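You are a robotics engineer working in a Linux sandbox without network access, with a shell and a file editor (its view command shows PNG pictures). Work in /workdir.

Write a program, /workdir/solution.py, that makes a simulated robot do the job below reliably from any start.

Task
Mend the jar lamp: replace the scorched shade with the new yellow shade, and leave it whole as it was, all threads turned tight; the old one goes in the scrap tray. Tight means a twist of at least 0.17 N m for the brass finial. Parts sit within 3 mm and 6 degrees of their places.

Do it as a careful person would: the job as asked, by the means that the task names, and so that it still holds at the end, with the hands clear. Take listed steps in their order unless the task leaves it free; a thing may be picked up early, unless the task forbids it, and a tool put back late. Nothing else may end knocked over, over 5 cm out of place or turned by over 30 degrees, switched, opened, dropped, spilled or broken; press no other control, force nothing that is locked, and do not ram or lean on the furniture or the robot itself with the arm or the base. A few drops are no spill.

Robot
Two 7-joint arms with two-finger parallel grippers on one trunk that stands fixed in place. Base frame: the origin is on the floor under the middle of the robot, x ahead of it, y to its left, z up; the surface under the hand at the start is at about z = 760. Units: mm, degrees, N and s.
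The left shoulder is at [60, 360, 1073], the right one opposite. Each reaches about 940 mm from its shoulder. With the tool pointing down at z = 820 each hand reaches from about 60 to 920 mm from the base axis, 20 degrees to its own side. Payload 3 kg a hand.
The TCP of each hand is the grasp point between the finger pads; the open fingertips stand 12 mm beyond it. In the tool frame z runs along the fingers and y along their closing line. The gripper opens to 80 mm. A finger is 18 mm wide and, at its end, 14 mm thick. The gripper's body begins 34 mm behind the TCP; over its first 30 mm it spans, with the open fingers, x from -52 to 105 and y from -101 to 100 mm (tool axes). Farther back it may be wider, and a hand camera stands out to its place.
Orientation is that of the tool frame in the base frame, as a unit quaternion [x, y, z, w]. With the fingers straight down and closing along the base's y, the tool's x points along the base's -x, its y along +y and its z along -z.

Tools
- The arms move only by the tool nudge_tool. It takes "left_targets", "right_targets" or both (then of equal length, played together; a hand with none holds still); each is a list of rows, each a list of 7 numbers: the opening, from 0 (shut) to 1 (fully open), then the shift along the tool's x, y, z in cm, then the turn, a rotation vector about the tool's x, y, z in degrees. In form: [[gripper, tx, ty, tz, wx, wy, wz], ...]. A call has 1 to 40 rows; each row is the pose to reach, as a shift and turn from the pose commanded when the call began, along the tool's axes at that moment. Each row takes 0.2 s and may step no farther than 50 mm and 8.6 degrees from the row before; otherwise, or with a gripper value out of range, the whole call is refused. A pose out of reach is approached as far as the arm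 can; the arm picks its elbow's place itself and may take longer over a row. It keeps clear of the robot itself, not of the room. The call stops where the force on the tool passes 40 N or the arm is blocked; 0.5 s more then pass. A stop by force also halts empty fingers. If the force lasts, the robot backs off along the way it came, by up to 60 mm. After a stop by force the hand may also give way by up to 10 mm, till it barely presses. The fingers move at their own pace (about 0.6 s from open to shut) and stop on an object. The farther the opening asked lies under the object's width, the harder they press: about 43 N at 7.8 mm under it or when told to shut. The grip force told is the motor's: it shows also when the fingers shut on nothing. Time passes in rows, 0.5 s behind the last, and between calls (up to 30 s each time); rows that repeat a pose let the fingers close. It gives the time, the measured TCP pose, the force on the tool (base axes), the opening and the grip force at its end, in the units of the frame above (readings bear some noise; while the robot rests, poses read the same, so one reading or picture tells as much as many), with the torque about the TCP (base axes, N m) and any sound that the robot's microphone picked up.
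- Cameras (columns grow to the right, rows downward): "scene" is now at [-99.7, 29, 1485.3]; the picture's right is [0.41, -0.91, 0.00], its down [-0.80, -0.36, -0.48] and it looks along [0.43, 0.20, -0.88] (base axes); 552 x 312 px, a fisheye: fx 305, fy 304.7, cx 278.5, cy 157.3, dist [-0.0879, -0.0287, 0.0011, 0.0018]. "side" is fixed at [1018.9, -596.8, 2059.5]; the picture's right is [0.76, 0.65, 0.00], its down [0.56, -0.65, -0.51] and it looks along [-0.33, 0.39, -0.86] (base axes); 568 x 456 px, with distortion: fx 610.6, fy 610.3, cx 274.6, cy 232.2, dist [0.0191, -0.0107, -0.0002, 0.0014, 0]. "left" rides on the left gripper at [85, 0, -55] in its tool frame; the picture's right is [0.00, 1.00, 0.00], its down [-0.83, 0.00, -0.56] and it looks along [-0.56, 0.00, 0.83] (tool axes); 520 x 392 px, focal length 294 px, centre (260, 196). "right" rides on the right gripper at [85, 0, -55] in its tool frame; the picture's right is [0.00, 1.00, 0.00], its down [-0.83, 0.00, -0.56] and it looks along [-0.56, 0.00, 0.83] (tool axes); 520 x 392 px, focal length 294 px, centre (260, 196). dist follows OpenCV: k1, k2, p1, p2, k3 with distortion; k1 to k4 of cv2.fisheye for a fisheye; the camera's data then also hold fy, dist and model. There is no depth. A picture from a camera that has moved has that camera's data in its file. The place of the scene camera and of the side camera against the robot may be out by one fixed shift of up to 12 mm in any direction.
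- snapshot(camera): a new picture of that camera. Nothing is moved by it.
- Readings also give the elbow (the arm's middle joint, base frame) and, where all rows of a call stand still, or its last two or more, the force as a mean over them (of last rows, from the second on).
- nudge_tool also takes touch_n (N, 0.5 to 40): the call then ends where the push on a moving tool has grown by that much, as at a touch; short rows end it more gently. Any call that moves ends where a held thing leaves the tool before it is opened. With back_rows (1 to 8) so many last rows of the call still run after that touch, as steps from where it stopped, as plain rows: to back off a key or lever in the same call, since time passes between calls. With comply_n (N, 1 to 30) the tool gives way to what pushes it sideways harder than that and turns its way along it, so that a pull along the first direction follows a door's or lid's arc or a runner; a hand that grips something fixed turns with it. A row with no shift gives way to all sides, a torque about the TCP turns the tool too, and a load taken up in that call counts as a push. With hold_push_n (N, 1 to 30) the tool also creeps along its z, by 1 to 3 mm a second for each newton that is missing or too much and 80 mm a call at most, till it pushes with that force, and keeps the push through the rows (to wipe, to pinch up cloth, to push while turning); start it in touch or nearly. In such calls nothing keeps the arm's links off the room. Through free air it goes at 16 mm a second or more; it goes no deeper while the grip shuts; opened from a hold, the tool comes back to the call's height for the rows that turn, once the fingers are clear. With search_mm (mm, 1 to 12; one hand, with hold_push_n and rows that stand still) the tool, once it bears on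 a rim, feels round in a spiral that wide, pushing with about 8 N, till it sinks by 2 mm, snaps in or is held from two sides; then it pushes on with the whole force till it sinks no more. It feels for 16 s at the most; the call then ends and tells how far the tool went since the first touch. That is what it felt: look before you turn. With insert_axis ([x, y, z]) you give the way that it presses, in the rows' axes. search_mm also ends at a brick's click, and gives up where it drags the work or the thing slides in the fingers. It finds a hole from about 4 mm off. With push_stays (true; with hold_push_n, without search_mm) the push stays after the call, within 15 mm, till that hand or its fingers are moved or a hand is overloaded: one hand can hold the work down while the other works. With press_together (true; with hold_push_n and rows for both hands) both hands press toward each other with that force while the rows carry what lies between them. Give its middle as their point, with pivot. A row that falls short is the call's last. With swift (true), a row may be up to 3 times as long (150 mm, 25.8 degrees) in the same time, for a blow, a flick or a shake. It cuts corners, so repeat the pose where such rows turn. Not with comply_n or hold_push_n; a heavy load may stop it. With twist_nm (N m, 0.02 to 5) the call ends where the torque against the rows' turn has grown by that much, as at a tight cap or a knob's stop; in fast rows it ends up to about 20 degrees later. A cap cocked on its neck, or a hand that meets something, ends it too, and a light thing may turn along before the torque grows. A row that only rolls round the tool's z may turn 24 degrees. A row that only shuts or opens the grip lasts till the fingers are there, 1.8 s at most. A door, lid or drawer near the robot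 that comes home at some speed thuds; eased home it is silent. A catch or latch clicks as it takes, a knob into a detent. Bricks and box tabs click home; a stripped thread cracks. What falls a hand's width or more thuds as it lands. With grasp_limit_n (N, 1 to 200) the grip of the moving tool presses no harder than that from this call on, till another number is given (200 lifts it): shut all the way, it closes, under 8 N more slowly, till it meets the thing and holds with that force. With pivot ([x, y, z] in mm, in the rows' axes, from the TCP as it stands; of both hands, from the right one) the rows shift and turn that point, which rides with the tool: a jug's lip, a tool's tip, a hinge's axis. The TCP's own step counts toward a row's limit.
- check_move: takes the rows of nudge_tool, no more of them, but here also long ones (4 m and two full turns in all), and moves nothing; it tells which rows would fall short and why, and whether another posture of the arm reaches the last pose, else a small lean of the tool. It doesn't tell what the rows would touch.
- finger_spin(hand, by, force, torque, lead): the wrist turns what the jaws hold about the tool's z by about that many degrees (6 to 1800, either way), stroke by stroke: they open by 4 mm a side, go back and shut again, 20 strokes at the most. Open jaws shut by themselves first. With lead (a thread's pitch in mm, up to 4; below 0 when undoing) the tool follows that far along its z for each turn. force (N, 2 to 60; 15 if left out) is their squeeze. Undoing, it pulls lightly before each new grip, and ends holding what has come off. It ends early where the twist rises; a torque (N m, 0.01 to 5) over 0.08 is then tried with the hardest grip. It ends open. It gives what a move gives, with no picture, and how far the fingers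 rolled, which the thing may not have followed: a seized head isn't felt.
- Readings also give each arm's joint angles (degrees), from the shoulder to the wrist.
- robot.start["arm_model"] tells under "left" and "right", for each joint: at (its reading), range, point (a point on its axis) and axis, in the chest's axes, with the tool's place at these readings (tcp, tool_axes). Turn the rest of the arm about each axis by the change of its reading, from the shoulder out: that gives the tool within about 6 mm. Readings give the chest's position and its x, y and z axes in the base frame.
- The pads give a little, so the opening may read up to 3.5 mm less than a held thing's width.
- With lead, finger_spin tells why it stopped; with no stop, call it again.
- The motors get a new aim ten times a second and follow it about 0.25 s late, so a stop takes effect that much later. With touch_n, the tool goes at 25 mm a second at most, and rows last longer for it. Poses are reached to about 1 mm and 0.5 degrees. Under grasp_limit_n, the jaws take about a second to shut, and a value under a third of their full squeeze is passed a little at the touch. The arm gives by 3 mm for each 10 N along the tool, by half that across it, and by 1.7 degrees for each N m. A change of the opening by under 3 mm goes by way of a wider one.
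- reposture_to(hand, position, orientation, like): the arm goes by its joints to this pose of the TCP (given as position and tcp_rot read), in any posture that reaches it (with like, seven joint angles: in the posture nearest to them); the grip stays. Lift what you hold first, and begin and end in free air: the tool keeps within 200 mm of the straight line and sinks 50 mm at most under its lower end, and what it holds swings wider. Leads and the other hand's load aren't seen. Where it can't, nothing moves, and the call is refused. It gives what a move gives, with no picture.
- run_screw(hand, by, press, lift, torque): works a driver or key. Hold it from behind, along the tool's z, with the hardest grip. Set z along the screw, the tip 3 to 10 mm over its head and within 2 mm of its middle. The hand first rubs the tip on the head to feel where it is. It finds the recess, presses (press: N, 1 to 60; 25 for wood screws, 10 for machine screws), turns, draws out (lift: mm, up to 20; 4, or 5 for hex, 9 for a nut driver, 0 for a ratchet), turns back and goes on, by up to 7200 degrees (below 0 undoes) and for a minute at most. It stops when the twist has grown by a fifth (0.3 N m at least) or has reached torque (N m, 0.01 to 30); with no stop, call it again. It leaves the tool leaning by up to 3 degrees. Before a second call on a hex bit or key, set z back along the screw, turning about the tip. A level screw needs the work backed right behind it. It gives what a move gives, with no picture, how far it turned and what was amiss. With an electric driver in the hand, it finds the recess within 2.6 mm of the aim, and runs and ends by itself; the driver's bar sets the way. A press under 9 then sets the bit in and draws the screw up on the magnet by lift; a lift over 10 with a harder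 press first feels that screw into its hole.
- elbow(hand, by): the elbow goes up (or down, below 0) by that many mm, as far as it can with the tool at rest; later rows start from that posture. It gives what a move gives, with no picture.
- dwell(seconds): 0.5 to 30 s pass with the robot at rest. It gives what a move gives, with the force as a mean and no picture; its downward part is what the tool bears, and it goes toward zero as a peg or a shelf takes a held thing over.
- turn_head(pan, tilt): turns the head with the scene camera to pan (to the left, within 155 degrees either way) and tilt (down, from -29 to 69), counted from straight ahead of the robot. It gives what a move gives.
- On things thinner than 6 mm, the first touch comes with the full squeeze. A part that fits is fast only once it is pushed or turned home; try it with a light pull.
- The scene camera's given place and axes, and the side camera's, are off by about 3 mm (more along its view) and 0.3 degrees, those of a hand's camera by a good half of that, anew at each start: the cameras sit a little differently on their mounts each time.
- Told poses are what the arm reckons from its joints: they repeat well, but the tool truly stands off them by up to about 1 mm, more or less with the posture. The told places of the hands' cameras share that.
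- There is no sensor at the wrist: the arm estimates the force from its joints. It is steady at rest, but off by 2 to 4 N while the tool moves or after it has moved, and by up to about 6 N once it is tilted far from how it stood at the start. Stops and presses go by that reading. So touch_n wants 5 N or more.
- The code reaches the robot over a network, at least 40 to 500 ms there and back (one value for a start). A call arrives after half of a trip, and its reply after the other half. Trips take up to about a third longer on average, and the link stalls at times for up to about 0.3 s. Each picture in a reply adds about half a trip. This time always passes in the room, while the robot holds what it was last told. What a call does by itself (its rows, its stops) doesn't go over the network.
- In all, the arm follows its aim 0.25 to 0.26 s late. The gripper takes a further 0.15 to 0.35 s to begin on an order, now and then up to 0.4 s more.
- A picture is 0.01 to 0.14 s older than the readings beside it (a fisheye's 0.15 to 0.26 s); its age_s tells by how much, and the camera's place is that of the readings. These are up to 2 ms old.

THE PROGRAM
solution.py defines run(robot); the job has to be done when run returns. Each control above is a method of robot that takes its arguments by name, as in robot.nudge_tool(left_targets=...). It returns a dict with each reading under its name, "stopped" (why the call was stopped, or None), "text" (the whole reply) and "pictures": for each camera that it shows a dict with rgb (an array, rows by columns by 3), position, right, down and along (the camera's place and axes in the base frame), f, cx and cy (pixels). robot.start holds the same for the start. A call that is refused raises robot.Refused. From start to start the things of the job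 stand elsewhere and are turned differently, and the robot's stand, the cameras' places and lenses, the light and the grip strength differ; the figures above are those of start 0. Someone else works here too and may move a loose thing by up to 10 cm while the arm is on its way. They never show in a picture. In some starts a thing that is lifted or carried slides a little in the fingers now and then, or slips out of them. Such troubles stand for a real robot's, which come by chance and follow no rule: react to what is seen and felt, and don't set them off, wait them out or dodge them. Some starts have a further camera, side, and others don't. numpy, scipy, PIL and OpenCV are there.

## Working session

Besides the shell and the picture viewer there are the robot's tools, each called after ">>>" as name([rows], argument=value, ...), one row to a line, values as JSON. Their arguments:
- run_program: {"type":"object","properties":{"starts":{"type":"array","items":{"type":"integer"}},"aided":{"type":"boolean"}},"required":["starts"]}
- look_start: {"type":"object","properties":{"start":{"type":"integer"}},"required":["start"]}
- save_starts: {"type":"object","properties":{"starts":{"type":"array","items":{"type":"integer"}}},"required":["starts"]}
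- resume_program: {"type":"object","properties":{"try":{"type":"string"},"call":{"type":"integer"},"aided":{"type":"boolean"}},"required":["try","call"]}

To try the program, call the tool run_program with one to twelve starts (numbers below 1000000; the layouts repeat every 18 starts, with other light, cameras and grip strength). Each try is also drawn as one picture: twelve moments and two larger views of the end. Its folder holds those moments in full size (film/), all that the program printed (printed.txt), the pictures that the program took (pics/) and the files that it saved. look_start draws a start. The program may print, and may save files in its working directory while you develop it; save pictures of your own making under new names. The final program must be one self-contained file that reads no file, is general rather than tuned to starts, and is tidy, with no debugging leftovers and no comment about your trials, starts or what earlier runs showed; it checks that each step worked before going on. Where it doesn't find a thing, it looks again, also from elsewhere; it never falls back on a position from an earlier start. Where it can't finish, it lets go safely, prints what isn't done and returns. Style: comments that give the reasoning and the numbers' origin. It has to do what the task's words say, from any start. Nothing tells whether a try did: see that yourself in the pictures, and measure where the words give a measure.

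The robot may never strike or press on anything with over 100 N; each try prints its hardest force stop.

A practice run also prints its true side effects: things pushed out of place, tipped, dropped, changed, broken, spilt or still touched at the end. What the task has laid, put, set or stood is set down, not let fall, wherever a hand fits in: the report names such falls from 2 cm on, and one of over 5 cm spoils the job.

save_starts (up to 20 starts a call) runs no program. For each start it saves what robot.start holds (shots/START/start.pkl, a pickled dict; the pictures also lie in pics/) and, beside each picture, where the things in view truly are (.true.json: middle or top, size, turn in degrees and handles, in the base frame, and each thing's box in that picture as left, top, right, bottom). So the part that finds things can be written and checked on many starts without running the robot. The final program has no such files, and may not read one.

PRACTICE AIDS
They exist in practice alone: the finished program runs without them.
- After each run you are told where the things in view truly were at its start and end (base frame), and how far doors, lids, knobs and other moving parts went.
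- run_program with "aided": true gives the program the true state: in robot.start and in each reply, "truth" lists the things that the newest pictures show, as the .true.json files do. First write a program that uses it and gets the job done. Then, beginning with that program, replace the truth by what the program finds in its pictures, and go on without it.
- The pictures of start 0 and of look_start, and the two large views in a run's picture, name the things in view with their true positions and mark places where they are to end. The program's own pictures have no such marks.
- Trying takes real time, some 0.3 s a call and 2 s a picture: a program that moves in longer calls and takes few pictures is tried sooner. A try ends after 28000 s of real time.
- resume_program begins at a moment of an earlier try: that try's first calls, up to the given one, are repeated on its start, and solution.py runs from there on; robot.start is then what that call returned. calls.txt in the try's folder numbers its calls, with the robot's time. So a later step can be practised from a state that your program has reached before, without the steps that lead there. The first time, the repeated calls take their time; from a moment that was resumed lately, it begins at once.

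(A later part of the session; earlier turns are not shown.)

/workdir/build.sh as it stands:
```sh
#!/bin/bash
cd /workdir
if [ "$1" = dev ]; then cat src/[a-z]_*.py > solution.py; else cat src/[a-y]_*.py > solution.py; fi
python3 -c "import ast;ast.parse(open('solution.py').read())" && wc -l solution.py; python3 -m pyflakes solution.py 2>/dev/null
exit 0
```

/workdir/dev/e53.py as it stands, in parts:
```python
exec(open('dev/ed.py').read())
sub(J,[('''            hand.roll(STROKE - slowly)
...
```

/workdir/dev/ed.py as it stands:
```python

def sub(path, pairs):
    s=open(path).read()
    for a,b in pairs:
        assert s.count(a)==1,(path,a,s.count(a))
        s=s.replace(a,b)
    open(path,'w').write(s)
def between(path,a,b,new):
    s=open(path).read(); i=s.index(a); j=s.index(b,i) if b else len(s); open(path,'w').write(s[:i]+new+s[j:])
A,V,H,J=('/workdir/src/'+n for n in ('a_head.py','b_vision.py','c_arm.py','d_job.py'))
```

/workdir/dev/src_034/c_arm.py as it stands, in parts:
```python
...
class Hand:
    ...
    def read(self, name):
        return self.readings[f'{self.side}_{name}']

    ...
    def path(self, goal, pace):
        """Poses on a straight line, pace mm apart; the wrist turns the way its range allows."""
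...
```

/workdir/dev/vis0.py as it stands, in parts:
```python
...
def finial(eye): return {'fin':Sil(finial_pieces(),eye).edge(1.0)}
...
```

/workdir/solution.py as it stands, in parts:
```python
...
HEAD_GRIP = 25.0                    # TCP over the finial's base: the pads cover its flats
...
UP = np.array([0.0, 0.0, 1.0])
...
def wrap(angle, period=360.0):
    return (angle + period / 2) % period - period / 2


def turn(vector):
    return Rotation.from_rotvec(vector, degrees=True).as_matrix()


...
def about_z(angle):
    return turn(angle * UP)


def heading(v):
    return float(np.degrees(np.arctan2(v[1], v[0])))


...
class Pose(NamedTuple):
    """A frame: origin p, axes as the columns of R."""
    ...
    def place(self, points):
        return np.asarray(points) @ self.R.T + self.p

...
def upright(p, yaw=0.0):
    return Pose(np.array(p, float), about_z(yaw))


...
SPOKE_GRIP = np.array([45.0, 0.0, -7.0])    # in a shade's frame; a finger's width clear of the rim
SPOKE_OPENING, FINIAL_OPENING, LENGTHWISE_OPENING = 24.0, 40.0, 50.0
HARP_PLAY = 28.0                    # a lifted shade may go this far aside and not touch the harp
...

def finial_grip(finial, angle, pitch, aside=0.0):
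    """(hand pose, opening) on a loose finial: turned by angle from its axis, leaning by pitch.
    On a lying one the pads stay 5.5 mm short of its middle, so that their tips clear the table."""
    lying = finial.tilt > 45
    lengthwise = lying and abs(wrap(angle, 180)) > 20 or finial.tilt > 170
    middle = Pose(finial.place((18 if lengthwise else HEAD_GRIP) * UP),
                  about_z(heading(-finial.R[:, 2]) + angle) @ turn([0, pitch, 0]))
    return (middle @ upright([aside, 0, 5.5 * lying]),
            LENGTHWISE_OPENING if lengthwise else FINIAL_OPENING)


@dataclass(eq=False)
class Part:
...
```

>>> resume_program(try="034_start426", call=239, aided=true)

```text
start 426: the program ran to its end; ended at 1149 s after 466 calls; force stops 0; side effects: rp finial on the floor; picture: runs/036_start426/film.png
truly, at the start (base frame, mm): blue jar lamp middle [773.0, -45.0, 849.0], turned -135.0 degrees; yellow shade middle [702.0, 234.0, 805.0], turned -24.0 degrees; brass finial middle [773.0, -45.0, 944.0], turned -135.0 degrees; scorched shade middle [773.0, -45.0, 890.0], turned -135.0 degrees; scrap tray top [694.0, -358.0, 764.0], turned -90.0 degrees; scrap tray middle [694.0, -358.0, 780.0], turned -90.0 degrees
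truly, at the end (base frame, mm): blue jar lamp middle [774.0, -46.0, 849.0], turned -134.0 degrees; yellow shade middle [774.0, -46.0, 890.0], turned 105.0 degrees; brass finial middle [539.0, -80.0, 13.0], turned 169.0 degrees; scorched shade middle [695.0, -359.0, 809.0], turned 75.0 degrees; scrap tray top [694.0, -358.0, 764.0], turned -90.0 degrees
truly, parts that move: peg lever turns from 0 (shut) to 15 (open) degrees: -0 at the start, -0 to -0 on the way, -0 at the end; peg lever turns from 0 (shut) to 15 (open) degrees: -0 at the start, -0 to -0 on the way, -0 at the end; peg lever turns from 0 (shut) to 15 (open) degrees: -0 at the start, -0 to -0 on the way, -0 at the end; peg lever turns from 0 (shut) to 15 (open) degrees: -0 at the start, -0 to -0 on the way, -0 at the end; peg lever turns from 0 (shut) to 15 (open) degrees: 7.3 at the start, 7.3 to 7.3 on the way, 7.3 at the end; peg lever turns from 0 (shut) to 15 (open) degrees: 7.3 at the start, 7.3 to 7.3 on the way, 7.3 at the end; peg lever turns from 0 (shut) to 15 (open) degrees: -0 at the start, -0 to -0 on the way, -0 at the end; peg lever turns from 0 (shut) to 15 (open) degrees: -0 at the start, -0 to -0 on the way, -0 at the end
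Done: find the lamp, the yellow shade and the tray.
Done: take the finial off.
Done: put the scorched shade in the tray.
Done: seat the yellow shade on the lamp.
Setback: the finial has left the fingers.
Setback: the finial has left the fingers.
Setback: the finial is nowhere in sight.
Stopped, as the finial is nowhere in sight. Not done: screw the finial on tight; check the lamp.
calls 466 views 75 t 1149.4
```

```bash
cd /workdir && grep -E "TRUTH brass|finial|held|!!" runs/036_start426/log.txt | cut -c1-190 | head -110; for r in 431 434; do echo == $r; cat runs/034_start$r/printed.txt; grep -E ">> (take_finial_off|scrap_old|fit_new|fasten|put_finial|pick_finial|rescue|set_aside|screw_down|tighten|check|set_finial)|!!" runs/034_start$r/log.txt | cut -c1-120; done
```

```text
[   0.0]       TRUTH brass finial ([735.0, -221.0, 777.0], 170.0, 180)
[ 404.4] >> fasten_finial
[ 410.5]     find_finial_on_stud None (0.0s)
[ 410.5] >> bring_finial right
[ 410.5] >> fetch_finial right
[ 410.5] >> pick_finial
[ 410.5] >> approach_finial
[ 410.5] >> inspect_finial
[ 410.5] >> look_for_finial 
[ 415.4]     find_finial 0.75 (737.1,-222.5,795.4) yaw 178.9 tilt 180.0 | 0.62 (743.0,-225.6,790.8) yaw -28.2 tilt 143.0 | 0.62 (742.7,-223.8,760.0) yaw -2.3 tilt 0.0 (3.3s)
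[ 415.4] >> look_for_finial 
[ 424.0]     find_finial 0.77 (734.5,-220.8,795.4) yaw -178.7 tilt 180.0 | 0.77 (744.7,-218.9,790.8) yaw 11.3 tilt 143.0 | 0.76 (744.4,-217.4,790.8) yaw 17.8 tilt 143.0 (3.4s)
[ 435.7]     settle_finial 0.80 (735.1,-221.8,795.4) yaw -178.8 tilt 180.0 (0.0s)
[ 440.6]       TRUTH brass finial ([735.0, -221.0, 778.0], 170.0, 180)
[ 442.0]       TRUTH brass finial ([735.0, -221.0, 813.0], 167.0, 180)
[ 442.0] >> put_finial_down right
[ 442.0] >> free_spots finial  
[ 444.8]       TRUTH brass finial ([734.0, -222.0, 975.0], 167.0, 180)
[ 448.2]       TRUTH brass finial ([637.0, 101.0, 974.0], 133.0, 179)
[ 449.0]       TRUTH brass finial ([633.0, 101.0, 960.0], 133.0, 179)
[ 449.0] >> see_held_finial right
[ 450.1]     find_finial_in_hand (633.4,99.6,977.9) yaw 147.5 tilt 178.8 (0.3s)
[ 450.1]     held (-6.0,-0.0,12.7) yaw 63.7 tilt 178.9
[ 452.8]       TRUTH brass finial ([634.0, 106.0, 946.0], 165.0, 162)
[ 454.6]       TRUTH brass finial ([634.0, 107.0, 798.0], 165.0, 162)
[ 456.9]       TRUTH brass finial ([634.0, 107.0, 778.0], 165.0, 162)
[ 459.2]       TRUTH brass finial ([637.0, 102.0, 778.0], 165.0, 179)
[ 460.6]       TRUTH brass finial ([637.0, 102.0, 777.0], 165.0, 180)
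[ 460.6] >> pick_finial
[ 460.6] >> approach_finial
[ 460.6] >> inspect_finial
[ 460.6] >> look_for_finial 
[ 473.2]     find_finial 0.81 (636.2,100.2,795.4) yaw -177.6 tilt 180.0 | 0.72 (629.3,104.0,790.8) yaw 151.1 tilt 143.0 | 0.68 (632.2,102.4,760.0) yaw 1.5 tilt 0.0 (3.4s)
[ 489.7]     settle_finial 0.71 (635.2,98.6,795.4) yaw -179.7 tilt 180.0 (0.0s)
[ 495.6]       TRUTH brass finial ([637.0, 102.0, 778.0], 165.0, 180)
[ 497.1]       TRUTH brass finial ([626.0, 85.0, 807.0], 165.0, 180)
[ 497.1] >> put_finial_down right
[ 497.1] >> free_spots finial  
[ 500.4]       TRUTH brass finial ([626.0, 84.0, 974.0], 165.0, 180)
[ 502.8]       TRUTH brass finial ([605.0, 157.0, 972.0], -168.0, 146)
[ 503.6]       TRUTH brass finial ([605.0, 159.0, 959.0], -168.0, 146)
[ 503.6] >> see_held_finial right
[ 504.7]     find_finial_in_hand (605.4,165.7,973.9) yaw -154.1 tilt 145.7 (0.3s)
[ 504.7]     held (9.9,0.2,8.1) yaw 117.2 tilt 145.4
[ 507.4]       TRUTH brass finial ([602.0, 158.0, 946.0], -141.0, 128)
[ 509.4]       TRUTH brass finial ([604.0, 159.0, 795.0], -141.0, 128)
[ 511.6]       TRUTH brass finial ([603.0, 159.0, 777.0], -142.0, 128)
[ 512.8]       TRUTH brass finial ([603.0, 159.0, 777.0], -143.0, 128)
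[ 514.0]       TRUTH brass finial ([602.0, 171.0, 773.0], -153.0, 91)
[ 515.4] >> pick_finial
[ 515.4] >> approach_finial
[ 515.4] >> inspect_finial
[ 515.4] >> look_for_finial 
[ 528.2]     find_finial 0.74 (594.6,183.8,772.2) yaw 131.4 tilt 90.0 | 0.55 (598.0,166.8,760.0) yaw 2.3 tilt 0.0 | 0.55 (597.9,166.8,760.0) yaw 2.1 tilt 0.0 (3.1s)
[ 544.8]     settle_finial 0.70 (595.2,187.6,772.3) yaw -63.8 tilt 90.0 (0.0s)
[ 550.4]       TRUTH brass finial ([602.0, 171.0, 772.0], -153.0, 91)
[ 551.8]       TRUTH brass finial ([602.0, 170.0, 809.0], -153.0, 91)
[ 551.8] >> put_finial_down right
[ 551.8] >> free_spots finial  
[ 560.1]       TRUTH brass finial ([601.0, 171.0, 956.0], -152.0, 90)
[ 562.7]       TRUTH brass finial ([600.0, 160.0, 957.0], -91.0, 90)
[ 562.7] >> see_held_finial right
[ 563.8]     find_finial_in_hand (582.8,160.7,955.9) yaw 136.5 tilt 90.2 (0.3s)
[ 563.8]     held (0.1,17.3,-9.2) yaw 67.0 tilt 90.3
[ 565.5]       TRUTH brass finial ([597.0, 159.0, 944.0], -91.0, 90)
[ 567.5]       TRUTH brass finial ([597.0, 160.0, 793.0], -91.0, 90)
[ 570.0]       TRUTH brass finial ([597.0, 159.0, 772.0], -91.0, 90)
[ 571.2]       TRUTH brass finial ([598.0, 160.0, 772.0], -91.0, 90)
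[ 572.4]       TRUTH brass finial ([597.0, 160.0, 772.0], -91.0, 91)
[ 573.8] >> pick_finial
[ 573.8] >> approach_finial
[ 573.8] >> inspect_finial
[ 573.8] >> look_for_finial 
[ 585.1]     find_finial 0.62 (580.2,157.9,772.3) yaw -9.4 tilt 90.0 | 0.44 (611.6,163.3,772.2) yaw -4.6 tilt 90.0 | 0.39 (611.8,163.8,772.2) yaw -160.9 tilt 90.0 (3.4s)
[ 601.5]     settle_finial 0.64 (577.2,164.8,772.3) yaw -9.2 tilt 90.0 (0.0s)
[ 605.9]       TRUTH brass finial ([597.0, 162.0, 772.0], -90.0, 91)
[ 607.3]       TRUTH brass finial ([617.0, 162.0, 802.0], -90.0, 91)
[ 607.3] >> put_finial_down left
[ 607.3] >> free_spots finial  
[ 611.6]       TRUTH brass finial ([618.0, 162.0, 972.0], -90.0, 91)
[ 616.2]       TRUTH brass finial ([640.0, 114.0, 969.0], 6.0, 58)
[ 617.0]       TRUTH brass finial ([640.0, 113.0, 955.0], 6.0, 58)
[ 617.0] >> see_held_finial left
[ 618.1]       TRUTH brass finial ([640.0, 114.0, 954.0], 6.0, 58)
[ 618.1]     find_finial_in_hand (645.7,100.7,945.4) yaw 113.2 tilt 56.0 (0.3s)
[ 618.1]     held (15.1,-0.3,-19.4) yaw -179.2 tilt 56.2
[ 624.1]       TRUTH brass finial ([639.0, 115.0, 944.0], 100.0, 2)
[ 626.1]       TRUTH brass finial ([639.0, 114.0, 794.0], 99.0, 2)
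[ 628.4]       TRUTH brass finial ([638.0, 115.0, 778.0], 99.0, 1)
[ 630.7]       TRUTH brass finial ([639.0, 115.0, 777.0], 99.0, 0)
[ 631.9] >> pick_finial
[ 631.9] >> approach_finial
[ 631.9] >> inspect_finial
[ 631.9] >> look_for_finial 
[ 638.7]     find_finial 0.79 (641.5,114.6,760.0) yaw 1.3 tilt 0.0 | 0.79 (641.5,114.6,760.0) yaw 1.3 tilt 0.0 | 0.71 (639.4,109.6,790.8) yaw -130.2 tilt 143.0 (3.4s)
[ 655.5]     settle_finial 0.72 (639.3,114.9,760.0) yaw 0.9 tilt 0.0 (0.0s)
[ 659.9]       TRUTH brass finial ([639.0, 115.0, 778.0], 99.0, 0)
[ 661.2]       TRUTH brass finial ([609.0, 152.0, 778.0], -28.0, 158)
[ 661.2] !! pick_finial Setback the finial has left the fingers
[ 661.2] !! fetch_finial Setback the finial has left the fingers
[ 661.2] !! bring_finial Setback the finial has left the fingers
[ 661.2] !! fasten_finial Setback the finial has left the fingers
[ 662.4]       TRUTH brass finial ([605.0, 157.0, 777.0], -29.0, 180)
[ 665.6] >> fasten_finial
[ 669.5]     find_finial_on_stud None (0.0s)
[ 669.5] >> bring_finial right
[ 669.5] >> fetch_finial right
[ 669.5] >> pick_finial
[ 669.5] >> approach_finial
[ 669.5] >> inspect_finial
== 431
Done: find the lamp, the yellow shade and the tray.
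Done: take the finial off.
Done: put the scorched shade in the tray.
Done: seat the yellow shade on the lamp.
Setback: the finial has been moved.
The finial stood a twist of 0.34 N m.
Done: screw the finial on tight.
Done: check the lamp.
calls 526 views 89 t 793.7
[  14.2] >> take_finial_off
[ 193.7] >> put_finial_down right
[ 215.7] >> scrap_old_shade
[ 271.1] >> fit_new_shade
[ 352.0] >> fasten_finial
[ 352.0] >> fit_new_shade
[ 354.6] >> pick_finial
[ 381.4] !! pick_finial Setback the finial has been moved
[ 381.4] !! fetch_finial Setback the finial has been moved
[ 381.4] !! bring_finial Setback the finial has been moved
[ 381.4] !! fasten_finial Setback the finial has been moved
[ 385.1] >> fasten_finial
[ 385.1] >> fit_new_shade
[ 394.9] >> pick_finial
[ 429.2] >> put_finial_down right
[ 453.0] >> pick_finial
[ 479.7] >> set_finial_on_stud left
[ 496.9] >> screw_down left
[ 600.1] >> tighten left
[ 687.7] >> tighten left
[ 762.6] >> tighten left
[ 786.5] >> check
== 434
Done: find the lamp, the yellow shade and the tray.
Done: take the finial off.
Done: put the scorched shade in the tray.
Done: seat the yellow shade on the lamp.
The finial stood a twist of 0.31 N m.
Done: screw the finial on tight.
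Done: check the lamp.
calls 539 views 96 t 891.5
[  17.1] >> take_finial_off
[ 223.1] >> put_finial_down left
[ 247.2] >> scrap_old_shade
[ 332.7] >> fit_new_shade
[ 401.1] >> fasten_finial
[ 401.1] >> fit_new_shade
[ 404.4] >> pick_finial
[ 445.1] >> set_finial_on_stud left
[ 462.2] >> screw_down left
[ 579.6] >> tighten left
[ 674.5] >> tighten left
[ 799.6] >> tighten left
[ 853.6] >> tighten left
[ 882.8] >> check
```

```bash
cd /workdir && grep -E "TRUTH brass|finial|held|!!" runs/036_start426/log.txt | cut -c1-190 | sed -n '110,190p'; grep -c "left the fingers" runs/03[2-4]*/printed.txt runs/028*/printed.txt | grep -v ":0"
```

```text
[ 669.5] >> inspect_finial
[ 669.5] >> look_for_finial 
[ 680.5]     find_finial 0.87 (605.0,155.7,795.4) yaw -178.5 tilt 180.0 | 0.87 (602.6,155.9,760.0) yaw -0.9 tilt 0.0 | 0.87 (602.6,155.9,760.0) yaw -0.9 tilt 0.0 (3.4s)
[ 680.5] >> look_for_finial 
[ 688.5]     find_finial 0.83 (604.9,155.6,795.4) yaw 179.9 tilt 180.0 | 0.70 (600.9,157.2,760.0) yaw -0.6 tilt 0.0 | 0.70 (596.5,155.9,790.8) yaw 172.6 tilt 143.0 (3.2s)
[ 704.2]     settle_finial 0.81 (604.1,154.4,795.4) yaw -170.8 tilt 180.0 (0.0s)
[ 708.4]       TRUTH brass finial ([605.0, 157.0, 778.0], -29.0, 180)
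[ 709.8]       TRUTH brass finial ([600.0, 138.0, 808.0], -29.0, 180)
[ 709.8] >> put_finial_down right
[ 709.8] >> free_spots finial  
[ 713.2] #217 r 7 rows (0.0,-8.5,-0.1,-12.7,0.0,0.0,0.0)  -> (598.9,131.6,959.7) yaw 77.9 tilt 33.8 F (-1.4,-0.7,1.4) Tz 0.0 w 0.0 28.0 j7 -33.9 ['heard: thud, thud, thud, thud', 'stopped in
[ 713.2]       TRUTH brass finial ([287.0, -11.0, 18.0], -109.0, 65)
[ 713.2] !! put_finial_down Setback the finial has left the fingers
[ 713.2] !! fetch_finial Setback the finial has left the fingers
[ 713.2] !! bring_finial Setback the finial has left the fingers
[ 713.2] !! fasten_finial Setback the finial has left the fingers
[ 714.4]       TRUTH brass finial ([440.0, -49.0, 13.0], -24.0, 91)
[ 715.8]       TRUTH brass finial ([526.0, -77.0, 13.0], -140.0, 91)
[ 715.8] >> fasten_finial
[ 717.9]       TRUTH brass finial ([539.0, -80.0, 13.0], 169.0, 91)
[ 719.8]     find_finial_on_stud None (0.0s)
[ 719.8] >> bring_finial right
[ 719.8] >> fetch_finial right
[ 719.8] >> pick_finial
[ 719.8] >> approach_finial
[ 719.8] >> inspect_finial
[ 719.8] >> look_for_finial 
[ 728.9]     find_finial 0.10 (899.7,-57.4,772.2) yaw 15.6 tilt 90.0 | 0.09 (900.1,-58.1,772.2) yaw -146.6 tilt 90.0 | 0.05 (902.9,-48.0,790.8) yaw 96.2 tilt 143.0 (2.8s)
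[ 737.1]     find_finial 0.42 (928.5,-134.8,790.8) yaw 98.1 tilt 143.0 | 0.40 (952.5,-146.7,772.2) yaw -173.6 tilt 90.0 | 0.40 (932.6,-135.1,790.8) yaw 75.3 tilt 143.0 (2.7s)
[ 745.5]     find_finial 0.57 (737.0,-374.5,760.0) yaw -0.2 tilt 0.0 | 0.56 (737.0,-374.4,760.0) yaw -0.1 tilt 0.0 | 0.48 (734.7,-374.5,790.8) yaw 142.9 tilt 143.0 (2.7s)
[ 753.6]     find_finial 0.22 (920.8,135.4,772.2) yaw 106.9 tilt 90.0 | 0.22 (920.8,135.4,772.2) yaw 104.9 tilt 90.0 | 0.21 (929.2,140.6,772.2) yaw -44.9 tilt 90.0 (2.6s)
[ 762.1]     find_finial 0.58 (728.3,-355.4,760.0) yaw -0.2 tilt 0.0 | 0.58 (728.4,-355.5,760.0) yaw -0.1 tilt 0.0 | 0.52 (723.9,-349.7,790.8) yaw 140.6 tilt 143.0 (2.7s)
[ 771.9]     find_finial 0.46 (962.9,-138.3,772.2) yaw 136.4 tilt 90.0 | 0.44 (964.3,-134.9,772.3) yaw 146.3 tilt 90.0 | 0.44 (931.1,-117.8,790.8) yaw 145.0 tilt 143.0 (2.6s)
[ 780.2]     find_finial 0.41 (920.8,1.9,795.4) yaw -179.5 tilt 180.0 | 0.41 (738.7,-382.0,790.8) yaw 139.0 tilt 143.0 | 0.40 (925.5,-0.7,790.8) yaw 150.1 tilt 143.0 (2.8s)
[ 780.2] >> look_for_finial 
[ 791.8]     find_finial 0.31 (601.8,39.5,772.2) yaw 158.8 tilt 90.0 | 0.30 (571.7,57.7,790.8) yaw 138.6 tilt 143.0 | 0.29 (559.6,62.3,772.3) yaw -36.8 tilt 90.0 (3.1s)
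[ 791.8] >> look_for_finial 
[ 807.0]     find_finial 0.30 (784.4,-291.1,760.0) yaw -0.2 tilt 0.0 | 0.28 (788.2,-400.9,790.8) yaw -51.2 tilt 143.0 | 0.28 (737.8,-358.3,760.0) yaw 0.3 tilt 0.0 (3.0s)
[ 807.0] >> look_for_finial 
[ 820.0]     find_finial 0.31 (917.6,125.4,772.2) yaw 114.1 tilt 90.0 | 0.28 (928.6,135.1,772.3) yaw 129.6 tilt 90.0 | 0.28 (928.2,134.1,772.2) yaw -27.5 tilt 90.0 (2.7s)
[ 820.0] >> look_for_finial 
[ 829.0]     find_finial 0.20 (679.0,134.8,760.0) yaw -0.2 tilt 0.0 | 0.20 (645.3,154.5,772.2) yaw -158.5 tilt 90.0 | 0.18 (642.3,158.9,772.2) yaw 22.3 tilt 90.0 (2.9s)
[ 829.0] !! inspect_finial Hidden the finial is nowhere in sight
[ 829.0] !! approach_finial Hidden the finial is nowhere in sight
[ 829.0] !! pick_finial Hidden the finial is nowhere in sight
[ 829.0] !! fetch_finial Hidden the finial is nowhere in sight
[ 829.0] >> rescue_finial
[ 829.0] >> pick_finial
[ 829.0] >> approach_finial
[ 829.0] >> inspect_finial
[ 829.0] >> look_for_finial 
[ 840.8]     find_finial 0.10 (927.7,-56.3,790.8) yaw 18.0 tilt 143.0 | 0.08 (908.7,-48.8,790.8) yaw 106.4 tilt 143.0 | 0.07 (909.5,-48.8,790.8) yaw 59.0 tilt 143.0 (3.0s)
[ 849.2]     find_finial 0.41 (913.8,-145.6,772.2) yaw 175.4 tilt 90.0 | 0.37 (916.6,-145.6,790.8) yaw 168.3 tilt 143.0 | 0.37 (949.3,-140.1,772.2) yaw -156.0 tilt 90.0 (2.9s)
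[ 857.8]     find_finial 0.53 (736.8,-373.9,760.0) yaw -0.5 tilt 0.0 | 0.52 (736.8,-374.0,760.0) yaw -0.4 tilt 0.0 | 0.46 (735.0,-373.9,790.8) yaw 142.3 tilt 143.0 (2.9s)
[ 866.2]     find_finial 0.29 (923.3,137.8,772.2) yaw 127.3 tilt 90.0 | 0.27 (925.1,138.7,772.2) yaw 102.3 tilt 90.0 | 0.25 (893.1,164.2,760.0) yaw 0.0 tilt 0.0 (2.9s)
[ 874.6]     find_finial 0.64 (728.0,-354.8,760.0) yaw -0.7 tilt 0.0 | 0.64 (728.3,-355.2,760.0) yaw -0.7 tilt 0.0 | 0.59 (724.3,-355.5,790.8) yaw -174.7 tilt 143.0 (2.9s)
[ 883.0]     find_finial 0.45 (924.9,-126.6,790.8) yaw 172.9 tilt 143.0 | 0.41 (921.2,-124.7,772.2) yaw -172.9 tilt 90.0 | 0.41 (940.9,-142.9,772.2) yaw -95.7 tilt 90.0 (2.8s)
[ 891.5]     find_finial 0.46 (737.6,-381.1,790.8) yaw 139.3 tilt 143.0 | 0.43 (737.0,-381.1,760.0) yaw -0.4 tilt 0.0 | 0.42 (925.2,0.5,795.4) yaw -179.8 tilt 180.0 (2.8s)
[ 891.5] >> look_for_finial 
[ 902.9]     find_finial 0.29 (768.5,118.2,790.8) yaw 95.8 tilt 143.0 | 0.23 (766.0,121.8,772.2) yaw -64.3 tilt 90.0 | 0.17 (801.0,75.5,772.3) yaw -10.1 tilt 90.0 (2.8s)
[ 902.9] >> look_for_finial 
[ 917.8]     find_finial 0.32 (785.3,-289.9,760.0) yaw -0.9 tilt 0.0 | 0.28 (733.1,-360.7,760.0) yaw 0.7 tilt 0.0 | 0.27 (789.8,-401.4,790.8) yaw -50.8 tilt 143.0 (3.0s)
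[ 917.8] >> look_for_finial 
[ 930.7]     find_finial 0.35 (929.2,135.0,772.2) yaw 107.8 tilt 90.0 | 0.33 (907.9,156.8,772.3) yaw -79.6 tilt 90.0 | 0.31 (917.9,125.2,772.2) yaw 106.6 tilt 90.0 (3.0s)
[ 930.7] >> look_for_finial 
[ 940.0]     find_finial 0.27 (643.6,175.4,790.8) yaw 129.6 tilt 143.0 | 0.26 (671.6,164.3,772.3) yaw -27.4 tilt 90.0 | 0.25 (671.7,165.0,772.3) yaw 150.0 tilt 90.0 (3.1s)
[ 940.0] !! inspect_finial Hidden the finial is nowhere in sight
[ 940.0] !! approach_finial Hidden the finial is nowhere in sight
[ 940.0] !! pick_finial Hidden the finial is nowhere in sight
[ 947.9]     find_finial_on_stud None (0.0s)
[ 963.9] >> see_held_shade right
[ 964.9]     held (-45.1,-0.1,7.1) yaw 0.1 tilt 0.3
[ 971.9] >> see_held_shade right
[ 972.9]     held (-45.2,-0.1,7.3) yaw 0.0 tilt 0.2
[ 978.1] >> see_held_shade right
[ 979.2]     held (-45.0,-0.0,7.1) yaw 0.1 tilt 0.4
[ 982.2] >> pick_finial
[ 982.2] >> approach_finial
[ 982.2] >> inspect_finial
[ 982.2] >> look_for_finial 
[ 991.5]     find_finial 0.19 (790.1,-207.7,760.0) yaw 0.8 tilt 0.0 | 0.19 (647.5,-197.6,790.8) yaw -95.0 tilt 143.0 | 0.17 (653.8,-209.4,772.2) yaw -44.5 tilt 90.0 (2.9s)
runs/032_start401/printed.txt:1
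runs/032_start402/printed.txt:1
runs/033_start414/printed.txt:2
runs/034_start430/printed.txt:2
runs/034_start433/printed.txt:1
runs/028_start310/printed.txt:2
runs/028_start313/printed.txt:1
runs/028_start314/printed.txt:1
runs/028_start316/printed.txt:5
```

```bash
cd /workdir && cat > dev/t63.py <<'E'
import re,glob,os
for d in sorted(glob.glob('/workdir/runs/0*')):
    if not os.path.exists(d+'/log.txt'): continue
    L=open(d+'/log.txt').read().split('\n')
    last=None
    for i,l in enumerate(L):
        if 'has left the fingers' in l and '!!' in l and '!!' not in L[i-1]:
            calls=[x for x in L[:i] if re.search(r'#\d+ [lr] \d+ rows',x)]
            pos=lambda x:[round(float(v)) for v in re.search(r'-> \(([^)]*)\)',x).group(1).split(',')]
            t=lambda x: float(x[1:7])
            grip=[x for x in calls if re.search(r'1 rows \(0.0,0.0,0.0,0.0,0.0,0.0,0.0\)  ->',x)]
            nxt=[x for x in L[i:] if re.search(r'settle_finial 0.[4-9]',x)]
            print(os.path.basename(d),l.split('!!')[1].split()[0],l.split('Setback the')[1].split()[0],'from',pos(calls[-2]),'to',pos(calls[-1]),'after',grip and round(t(l)-t(grip[-1]),1),'|',nxt and 'finial' in l.split('Setback the')[1] and re.search(r'\([^)]*\) yaw \S+ tilt \S+',nxt[0]).group(0), 'FAIL' if 'Stopped' in open(d+'/printed.txt').read() else '')
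E
python3 dev/t63.py
```

```text
019_start0 set_finial_on_stud finial from [526, 179, 814] to [526, 180, 962] after 3.3 | (565.8,269.9,772.0) yaw -95.5 tilt 90.0 
019_start12 pick_shade yellow from [729, 200, 844] to [728, 200, 864] after 1.8 | False 
020_start6 put_finial_down finial from [586, 37, 972] to [586, 37, 1015] after 9.1 | (800.0,59.4,772.0) yaw 179.4 tilt 90.0 
023_start0 put_finial_down finial from [601, -43, 1015] to [589, -12, 1015] after 9.5 | [] FAIL
024_start101 put_finial_down finial from [726, 580, 1015] to [768, 317, 1015] after 105.9 | [] 
025_start200 put_finial_down finial from [553, 173, 1015] to [553, 173, 1015] after 1.2 | (750.4,114.9,760.0) yaw -0.0 tilt 0.0 
025_start201 put_finial_down finial from [505, 131, 1016] to [504, 131, 1016] after 1.3 | (709.4,138.7,760.0) yaw -1.4 tilt 0.0 
025_start202 set_finial_on_stud finial from [638, 216, 1015] to [638, 216, 1015] after 1.2 | [] 
025_start203 set_finial_on_stud finial from [631, 13, 995] to [631, 13, 995] after 1.1 | [] 
025_start204 set_finial_on_stud finial from [584, 38, 996] to [584, 38, 996] after 1.3 | [] 
025_start205 set_finial_on_stud finial from [587, -66, 1014] to [587, -66, 1014] after 1.1 | [] 
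025_start206 set_finial_on_stud finial from [708, -115, 1015] to [708, -115, 1015] after 1.1 | (541.2,-176.5,772.0) yaw -123.4 tilt 90.0 FAIL
025_start207 put_finial_down finial from [573, 142, 1015] to [573, 142, 1015] after 1.2 | (460.7,-30.6,760.0) yaw 1.8 tilt 0.0 
025_start208 set_finial_on_stud finial from [758, 14, 1015] to [758, 14, 1015] after 1.2 | [] 
025_start209 set_finial_on_stud finial from [617, 46, 1015] to [617, 46, 1015] after 1.1 | [] 
026_start0 pick_shade scorched from [587, -4, 1040] to [587, -4, 1039] after 1.1 | False 
026_start0 seat_shade yellow from [590, -4, 1038] to [590, -4, 1038] after 1.1 | False 
026_start1 stand_shade scorched from [587, -273, 1040] to [587, -273, 1040] after 1.1 | [] FAIL
026_start11 stand_shade scorched from [682, -266, 1039] to [682, -266, 1039] after 1.1 | False 
026_start11 seat_shade yellow from [634, 130, 1041] to [634, 130, 1041] after 1.2 | False 
026_start13 stand_shade scorched from [734, -450, 1040] to [734, -450, 1040] after 1.2 | False 
026_start13 seat_shade yellow from [698, 66, 1040] to [698, 65, 1040] after 1.2 | False 
026_start15 pick_shade scorched from [705, -19, 1041] to [705, -19, 1040] after 1.4 | False 
026_start15 seat_shade yellow from [600, 158, 1040] to [600, 158, 1041] after 1.4 | False 
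026_start16 pick_shade scorched from [580, 44, 1040] to [580, 44, 1040] after 1.4 | [] FAIL
026_start16 seat_shade yellow from [649, 26, 1040] to [649, 26, 1040] after 1.4 | [] FAIL
026_start2 pick_shade scorched from [497, 182, 1040] to [497, 182, 1040] after 1.3 | False 
026_start2 seat_shade yellow from [549, 116, 1039] to [549, 116, 1039] after 1.3 | False 
026_start3 pick_shade scorched from [567, 112, 1040] to [567, 112, 1040] after 1.0 | [] FAIL
026_start5 pick_shade scorched from [628, 59, 1040] to [628, 59, 1040] after 1.2 | False 
026_start5 pick_shade yellow from [611, 294, 953] to [611, 294, 953] after 1.1 | False 
026_start6 stand_shade scorched from [556, -48, 1040] to [555, -48, 1040] after 1.2 | [] FAIL
026_start7 stand_shade scorched from [620, -244, 1040] to [620, -244, 1040] after 1.3 | [] FAIL
026_start9 pick_shade scorched from [622, 144, 1040] to [622, 144, 1040] after 1.3 | False 
026_start9 pick_shade yellow from [599, 380, 1040] to [599, 379, 1040] after 1.4 | False 
026_start9 pick_shade yellow from [604, 370, 845] to [603, 370, 866] after 1.9 | False 
027_start0 fetch_shade scorched from [587, -38, 1041] to [587, -38, 1040] after 1.1 | [] FAIL
027_start1 fetch_shade scorched from [600, -59, 1041] to [600, -59, 1041] after 1.1 | [] FAIL
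027_start11 fetch_shade scorched from [600, 56, 1039] to [600, 56, 1039] after 1.2 | [] FAIL
027_start2 fetch_shade scorched from [528, 146, 1040] to [528, 146, 1040] after 1.3 | [] FAIL
027_start3 fetch_shade scorched from [483, 158, 1040] to [483, 158, 1040] after 1.1 | [] FAIL
027_start5 fetch_shade scorched from [666, -16, 1040] to [666, -16, 1040] after 1.1 | [] FAIL
027_start5 fetch_shade scorched from [572, -215, 1041] to [572, -215, 1041] after 1.1 | [] FAIL
027_start5 fetch_shade yellow from [636, 111, 1039] to [636, 111, 1039] after 1.2 | [] FAIL
027_start6 fetch_shade scorched from [614, 39, 1040] to [614, 39, 1040] after 1.2 | False 
027_start6 fetch_shade scorched from [597, -301, 1040] to [597, -301, 1040] after 1.2 | False 
027_start6 fetch_shade yellow from [626, 112, 1039] to [626, 112, 1039] after 1.2 | False 
027_start6 pick_shade yellow from [583, 209, 846] to [582, 225, 888] after 2.8 | False 
027_start6 pick_shade yellow from [584, 233, 862] to [584, 233, 978] after 4.2 | False 
027_start7 fetch_shade scorched from [617, -112, 1041] to [617, -112, 1041] after 1.3 | [] FAIL
027_start7 fetch_shade scorched from [634, -238, 1040] to [634, -238, 1040] after 1.3 | [] FAIL
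028_start310 put_finial_down finial from [637, 214, 1015] to [665, 137, 1014] after 10.7 | (754.1,25.4,772.0) yaw 130.5 tilt 90.0 
028_start310 put_finial_down finial from [723, 19, 814] to [723, 20, 966] after 3.7 | (743.2,52.9,772.0) yaw -127.4 tilt 90.0 
028_start313 set_finial_on_stud finial from [776, -150, 821] to [776, -151, 993] after 3.9 | [] FAIL
028_start314 pick_shade yellow from [610, 158, 863] to [610, 158, 1040] after 5.5 | False 
028_start316 pick_shade yellow from [677, 340, 864] to [676, 340, 1008] after 4.6 | False FAIL
028_start316 pick_finial finial from [585, 129, 785] to [585, 128, 821] after 1.5 | (582.3,131.6,760.0) yaw 2.8 tilt 0.0 FAIL
028_start316 pick_finial finial from [582, 131, 785] to [583, 131, 821] after 1.5 | (583.3,131.1,760.0) yaw 5.3 tilt 0.0 FAIL
028_start316 pick_finial finial from [583, 132, 785] to [583, 132, 821] after 1.5 | (584.3,130.3,760.0) yaw -1.7 tilt 0.0 FAIL
028_start316 set_finial_on_stud finial from [584, 131, 820] to [584, 132, 999] after 3.9 | [] FAIL
029_start310 put_finial_down finial from [637, 216, 972] to [637, 216, 1016] after 8.3 | [] FAIL
029_start310 stand_shade yellow from [718, 419, 1040] to [754, 509, 1040] after 7.7 | [] FAIL
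029_start310 pick_shade yellow from [715, 612, 864] to [715, 613, 963] after 3.9 | [] FAIL
029_start310 pick_shade yellow from [711, 680, 863] to [711, 681, 1012] after 4.4 | [] FAIL
029_start310 pick_shade yellow from [709, 737, 862] to [709, 737, 941] after 3.6 | [] FAIL
029_start314 pick_finial finial from [719, -585, 785] to [719, -585, 820] after 1.7 | (720.1,-584.9,760.0) yaw 4.1 tilt 0.0 
029_start316 put_finial_down finial from [725, 525, 1014] to [726, 525, 966] after 20.0 | (529.3,614.7,772.2) yaw 150.7 tilt 90.0 
029_start316 put_finial_down finial from [546, 609, 813] to [546, 608, 939] after 3.6 | (523.2,616.4,772.3) yaw 103.9 tilt 90.0 
030_start307 pick_finial finial from [726, -268, 778] to [725, -268, 814] after 1.3 | (740.3,-267.1,790.8) yaw 9.0 tilt 143.0 FAIL
031_start307 put_finial_down finial from [704, -225, 965] to [704, -225, 965] after 1.1 | (704.1,-226.3,760.0) yaw -5.4 tilt 0.0 
031_start308 set_finial_on_stud finial from [581, 22, 983] to [581, 22, 983] after 1.1 | (585.5,-0.4,760.0) yaw -4.2 tilt 0.0 
031_start309 put_finial_down finial from [561, 91, 980] to [561, 91, 979] after 1.0 | (650.0,40.6,772.3) yaw 148.8 tilt 90.0 
031_start309 pick_shade yellow from [632, 412, 1040] to [632, 412, 1040] after 1.1 | False 
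031_start311 seat_shade yellow from [654, 149, 1041] to [654, 149, 1040] after 1.2 | False 
031_start311 set_finial_on_stud finial from [706, 164, 934] to [706, 164, 934] after 1.2 | (705.2,163.7,760.0) yaw 4.3 tilt 0.0 
031_start311 set_finial_on_stud finial from [706, 164, 979] to [706, 164, 979] after 1.3 | (706.6,164.8,760.0) yaw 3.3 tilt 0.0 
031_start312 stand_shade scorched from [570, -74, 1040] to [570, -74, 1040] after 1.3 | [] FAIL
031_start315 put_finial_down finial from [574, -34, 980] to [574, -34, 980] after 1.1 | (577.8,-13.7,760.0) yaw 0.3 tilt 0.0 
031_start315 stand_shade scorched from [561, -183, 1040] to [561, -183, 1040] after 1.1 | False 
031_start317 put_finial_down finial from [725, 199, 954] to [725, 199, 954] after 1.1 | (725.1,199.5,760.0) yaw -0.4 tilt 0.0 
031_start317 set_finial_on_stud finial from [673, 204, 978] to [673, 204, 979] after 1.1 | (674.5,203.0,760.0) yaw -1.2 tilt 0.0 
031_start318 put_finial_down finial from [777, -150, 979] to [777, -150, 979] after 1.2 | (794.3,-127.4,772.3) yaw -25.5 tilt 90.0 
031_start318 pick_finial finial from [769, -588, 785] to [769, -588, 821] after 1.5 | (767.0,-588.4,760.0) yaw -0.6 tilt 0.0 
031_start319 put_finial_down finial from [738, 426, 964] to [738, 426, 965] after 1.1 | (735.0,425.1,760.0) yaw 2.5 tilt 0.0 
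031_start319 set_finial_on_stud finial from [737, 427, 979] to [737, 427, 978] after 1.2 | (735.2,426.6,760.0) yaw 4.6 tilt 0.0 
031_start320 put_finial_down finial from [787, -282, 964] to [788, -283, 964] after 1.3 | (783.5,-285.6,760.0) yaw -3.6 tilt 0.0 
031_start320 put_finial_down finial from [783, -285, 821] to [783, -286, 942] after 6.9 | (780.0,-285.0,760.0) yaw 1.9 tilt 0.0 
031_start322 seat_shade yellow from [654, 127, 1039] to [654, 127, 1039] after 1.1 | False FAIL
031_start322 set_finial_on_stud finial from [629, 60, 993] to [629, 60, 993] after 1.1 | (819.0,232.0,772.3) yaw -20.0 tilt 90.0 FAIL
031_start322 stand_shade yellow from [653, 241, 1041] to [657, 349, 1040] after 8.1 | False FAIL
031_start322 pick_finial finial from [783, 242, 814] to [783, 242, 814] after 1.1 | [] FAIL
031_start323 pick_shade scorched from [712, -20, 1039] to [712, -19, 1039] after 1.3 | False 
031_start323 set_finial_on_stud finial from [781, -158, 957] to [781, -158, 957] after 1.3 | (780.9,-155.8,760.0) yaw 1.7 tilt 0.0 
031_start323 set_finial_on_stud finial from [781, -157, 979] to [781, -157, 979] after 1.3 | (780.0,-152.4,760.0) yaw -1.6 tilt 0.0 
032_start401 set_finial_on_stud finial from [705, 165, 821] to [705, 165, 979] after 4.0 | (698.4,24.7,790.8) yaw 159.8 tilt 143.0 
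032_start402 pick_shade yellow from [585, 218, 843] to [585, 218, 863] after 1.7 | False 
033_start414 put_finial_down finial from [598, -43, 979] to [596, 72, 979] after 15.1 | (595.2,238.8,772.2) yaw 105.7 tilt 90.0 
033_start414 pick_finial finial from [593, 164, 785] to [593, 164, 821] after 1.7 | (591.5,164.5,760.0) yaw -3.0 tilt 0.0 
034_start430 put_finial_down finial from [611, 43, 979] to [620, 54, 980] after 13.5 | (714.5,170.2,760.0) yaw 2.6 tilt 0.0 
034_start430 pick_shade yellow from [683, 301, 863] to [683, 300, 972] after 3.9 | False 
034_start433 pick_shade yellow from [584, 147, 863] to [584, 147, 953] after 3.9 | False 
035_start426 put_finial_down finial from [764, -210, 819] to [764, -212, 818] after 3.0 | (747.4,-210.8,790.8) yaw -172.5 tilt 143.0 
036_start426 pick_finial finial from [640, 115, 784] to [640, 115, 821] after 1.3 | (604.1,154.4,795.4) yaw -170.8 tilt 180.0 FAIL
036_start426 put_finial_down finial from [599, 132, 812] to [599, 132, 960] after 4.8 | [] FAIL
```

```bash
cd /workdir && python3 - <<'E'
exec(open('dev/ed.py').read())
between(J,'def finial_grip(','@dataclass','''def finial_grip(finial, angle, pitch, aside=0.0):
    """(hand pose, opening) on a loose finial: turned by angle from its axis, leaning by pitch.
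    On a fallen one the pads stay 5.5 mm short of its axis, so that their tips clear the table.
    Head down or end to end it is taken half way along its 35 mm, and else by its head."""
    fallen = finial.tilt > 45
    half_way = finial.tilt > 170 or (fallen and abs(wrap(angle, 180)) > 20)
    middle = Pose(finial.place((18 if half_way else HEAD_GRIP) * UP),
                  about_z(heading(-finial.R[:, 2]) + angle) @ turn([0, pitch, 0]))
    return middle @ upright([aside, 0, 5.5 * fallen]), WIDE_OPENING if half_way else FINIAL_OPENING


''')
sub(J,[('SPOKE_OPENING, FINIAL_OPENING, LENGTHWISE_OPENING =','SPOKE_OPENING, FINIAL_OPENING, WIDE_OPENING =')])
E
awk 'length>100' src/[a-y]_*.py; grep -n "FALLEN_TILTS\|LENGTHWISE" src/*.py; ./build.sh; grep -n -i -E "start [0-9]|trial|run [0-9]|earlier|debug|truth|layout|seed" solution.py; python3 -c "import pyflakes" ; sed -n '/^def finial_evidence/,/^def find_finial_in_hand/p' solution.py
```

```text
1827 solution.py
def finial_evidence(view, shape, pose, loose=False):
    """It shines within its outline, in a yellow that isn't greenish. A loose one must also be
    wholly in sight, with no more of that yellow around it but mostly the table or the tray."""
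    points = view.outline(shape, pose)[0]
    points = points[np.linalg.norm(points - pose.p, axis=1) > BORE_RADIUS + 1]  # not the bore's
    middle = points.mean(0)
    inside = np.vstack([middle + scale * (points - middle) for scale in (0.35, 0.7)])
    brass = view.mean(view.brass, inside)
    redness = view.mean(view.red * view.brass, inside) / max(brass, 0.01)
    lacks = [0.75 - view.mean(view.shine, inside), 0.35 - brass, 3 * (0.18 - redness)]
    if loose:
        outside = middle + (1.3 + 0.17 / view.pixels_per_mm(middle)) * (points - middle)
        plain = (view.red > 0.14) | ((view.dark | view.grey) & (view.light < 5.3))
        lacks += [0.9 - view.sees(points).mean(), 0.6 * (0.65 - view.mean(plain, outside)),
                  view.mean(view.brass * (view.red > 0.1), outside) - 0.1]
    return view.score(shape, pose) - np.maximum(lacks, 0).sum()


def settle_finial(view, guess, within):
    """The loose finial within so many mm of the guess."""
    shapes, found = [], []
    if not 10 < guess.tilt < 170:
        shapes.append(cap_outline if guess.tilt < 90 else neck_outline)
    if not shapes or unit(view.eye - guess.p)[2] < 0.6:
        shapes.append(finial_outline)       # from low down its sides show, unless they are hidden
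    for shape in shapes:
        pose = view.slide(shape, guess, square_grid(within, 1.5), blur_for(view, guess.p) / 2)
        pose = view.fit(shape, pose, RESTING)
        found.append((finial_evidence(view, shape, pose, loose=True), pose))
    return best_first(found)[0]


def finial_at_rest(spot, attitude):
    """Its pose when it rests in that attitude with its middle over the spot."""
    lowest = (np.vstack(FINIAL_PIECES) @ attitude[2]).min()
    return Pose(spot - at_height(FINIAL_MIDDLE * attitude[:, 2], lowest), attitude)


def settle_resting_finial(view, spot):
    """The finial in each way that it can rest, with its middle about over the spot."""
    return [settle_finial(view, finial_at_rest(spot, about_z(yaw) @ turn([0, tilt, 0])), 9)
            for tilt, step in FINIAL_RESTS for yaw in range(0, 360, step)]


def find_finial(view, floor):
    """The finial on a floor of that height, standing or fallen."""
    found = []
    for spot in brass_spots(view, floor + FINIAL_MIDDLE, 10):
        # What shines is the cap of one that stands, and else about its middle.
        cap, middle = (view.on_plane(view.project(spot)[None], floor + z)[0] for z in (30, 12))
        found.append(settle_finial(view, upright(at_height(cap, floor)), 9))
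        found += settle_resting_finial(view, at_height(middle, floor))
    return found


def find_finial_in_hand(view, hand, guess):Traceback (most recent call last):
  File "<string>", line 1, in <module>
    import pyflakes
ModuleNotFoundError: No module named 'pyflakes'
```

```bash
cd /workdir && python3 - <<'E'
import ast,builtins,re
src=open('solution.py').read(); t=ast.parse(src); ns={}
exec(compile(src,'s','exec'),ns)
import symtable
def walk(s):
    for sym in s.get_symbols():
        if sym.is_global() and sym.is_referenced() and sym.get_name() not in ns and not hasattr(builtins,sym.get_name()): print('undefined',sym.get_name(),s.get_name())
    for c in s.get_children(): walk(c)
walk(symtable.symtable(src,'s','exec'))
names=[n for n in ns if not n.startswith('__')]+[f.name for c in t.body if isinstance(c,ast.ClassDef) for f in c.body if isinstance(f,ast.FunctionDef)]
print('unused:',[n for n in names if len(re.findall(r'\b'+n+r'\b',src))<2 and not n.startswith('__')])
E
```

```text
unused: []
```

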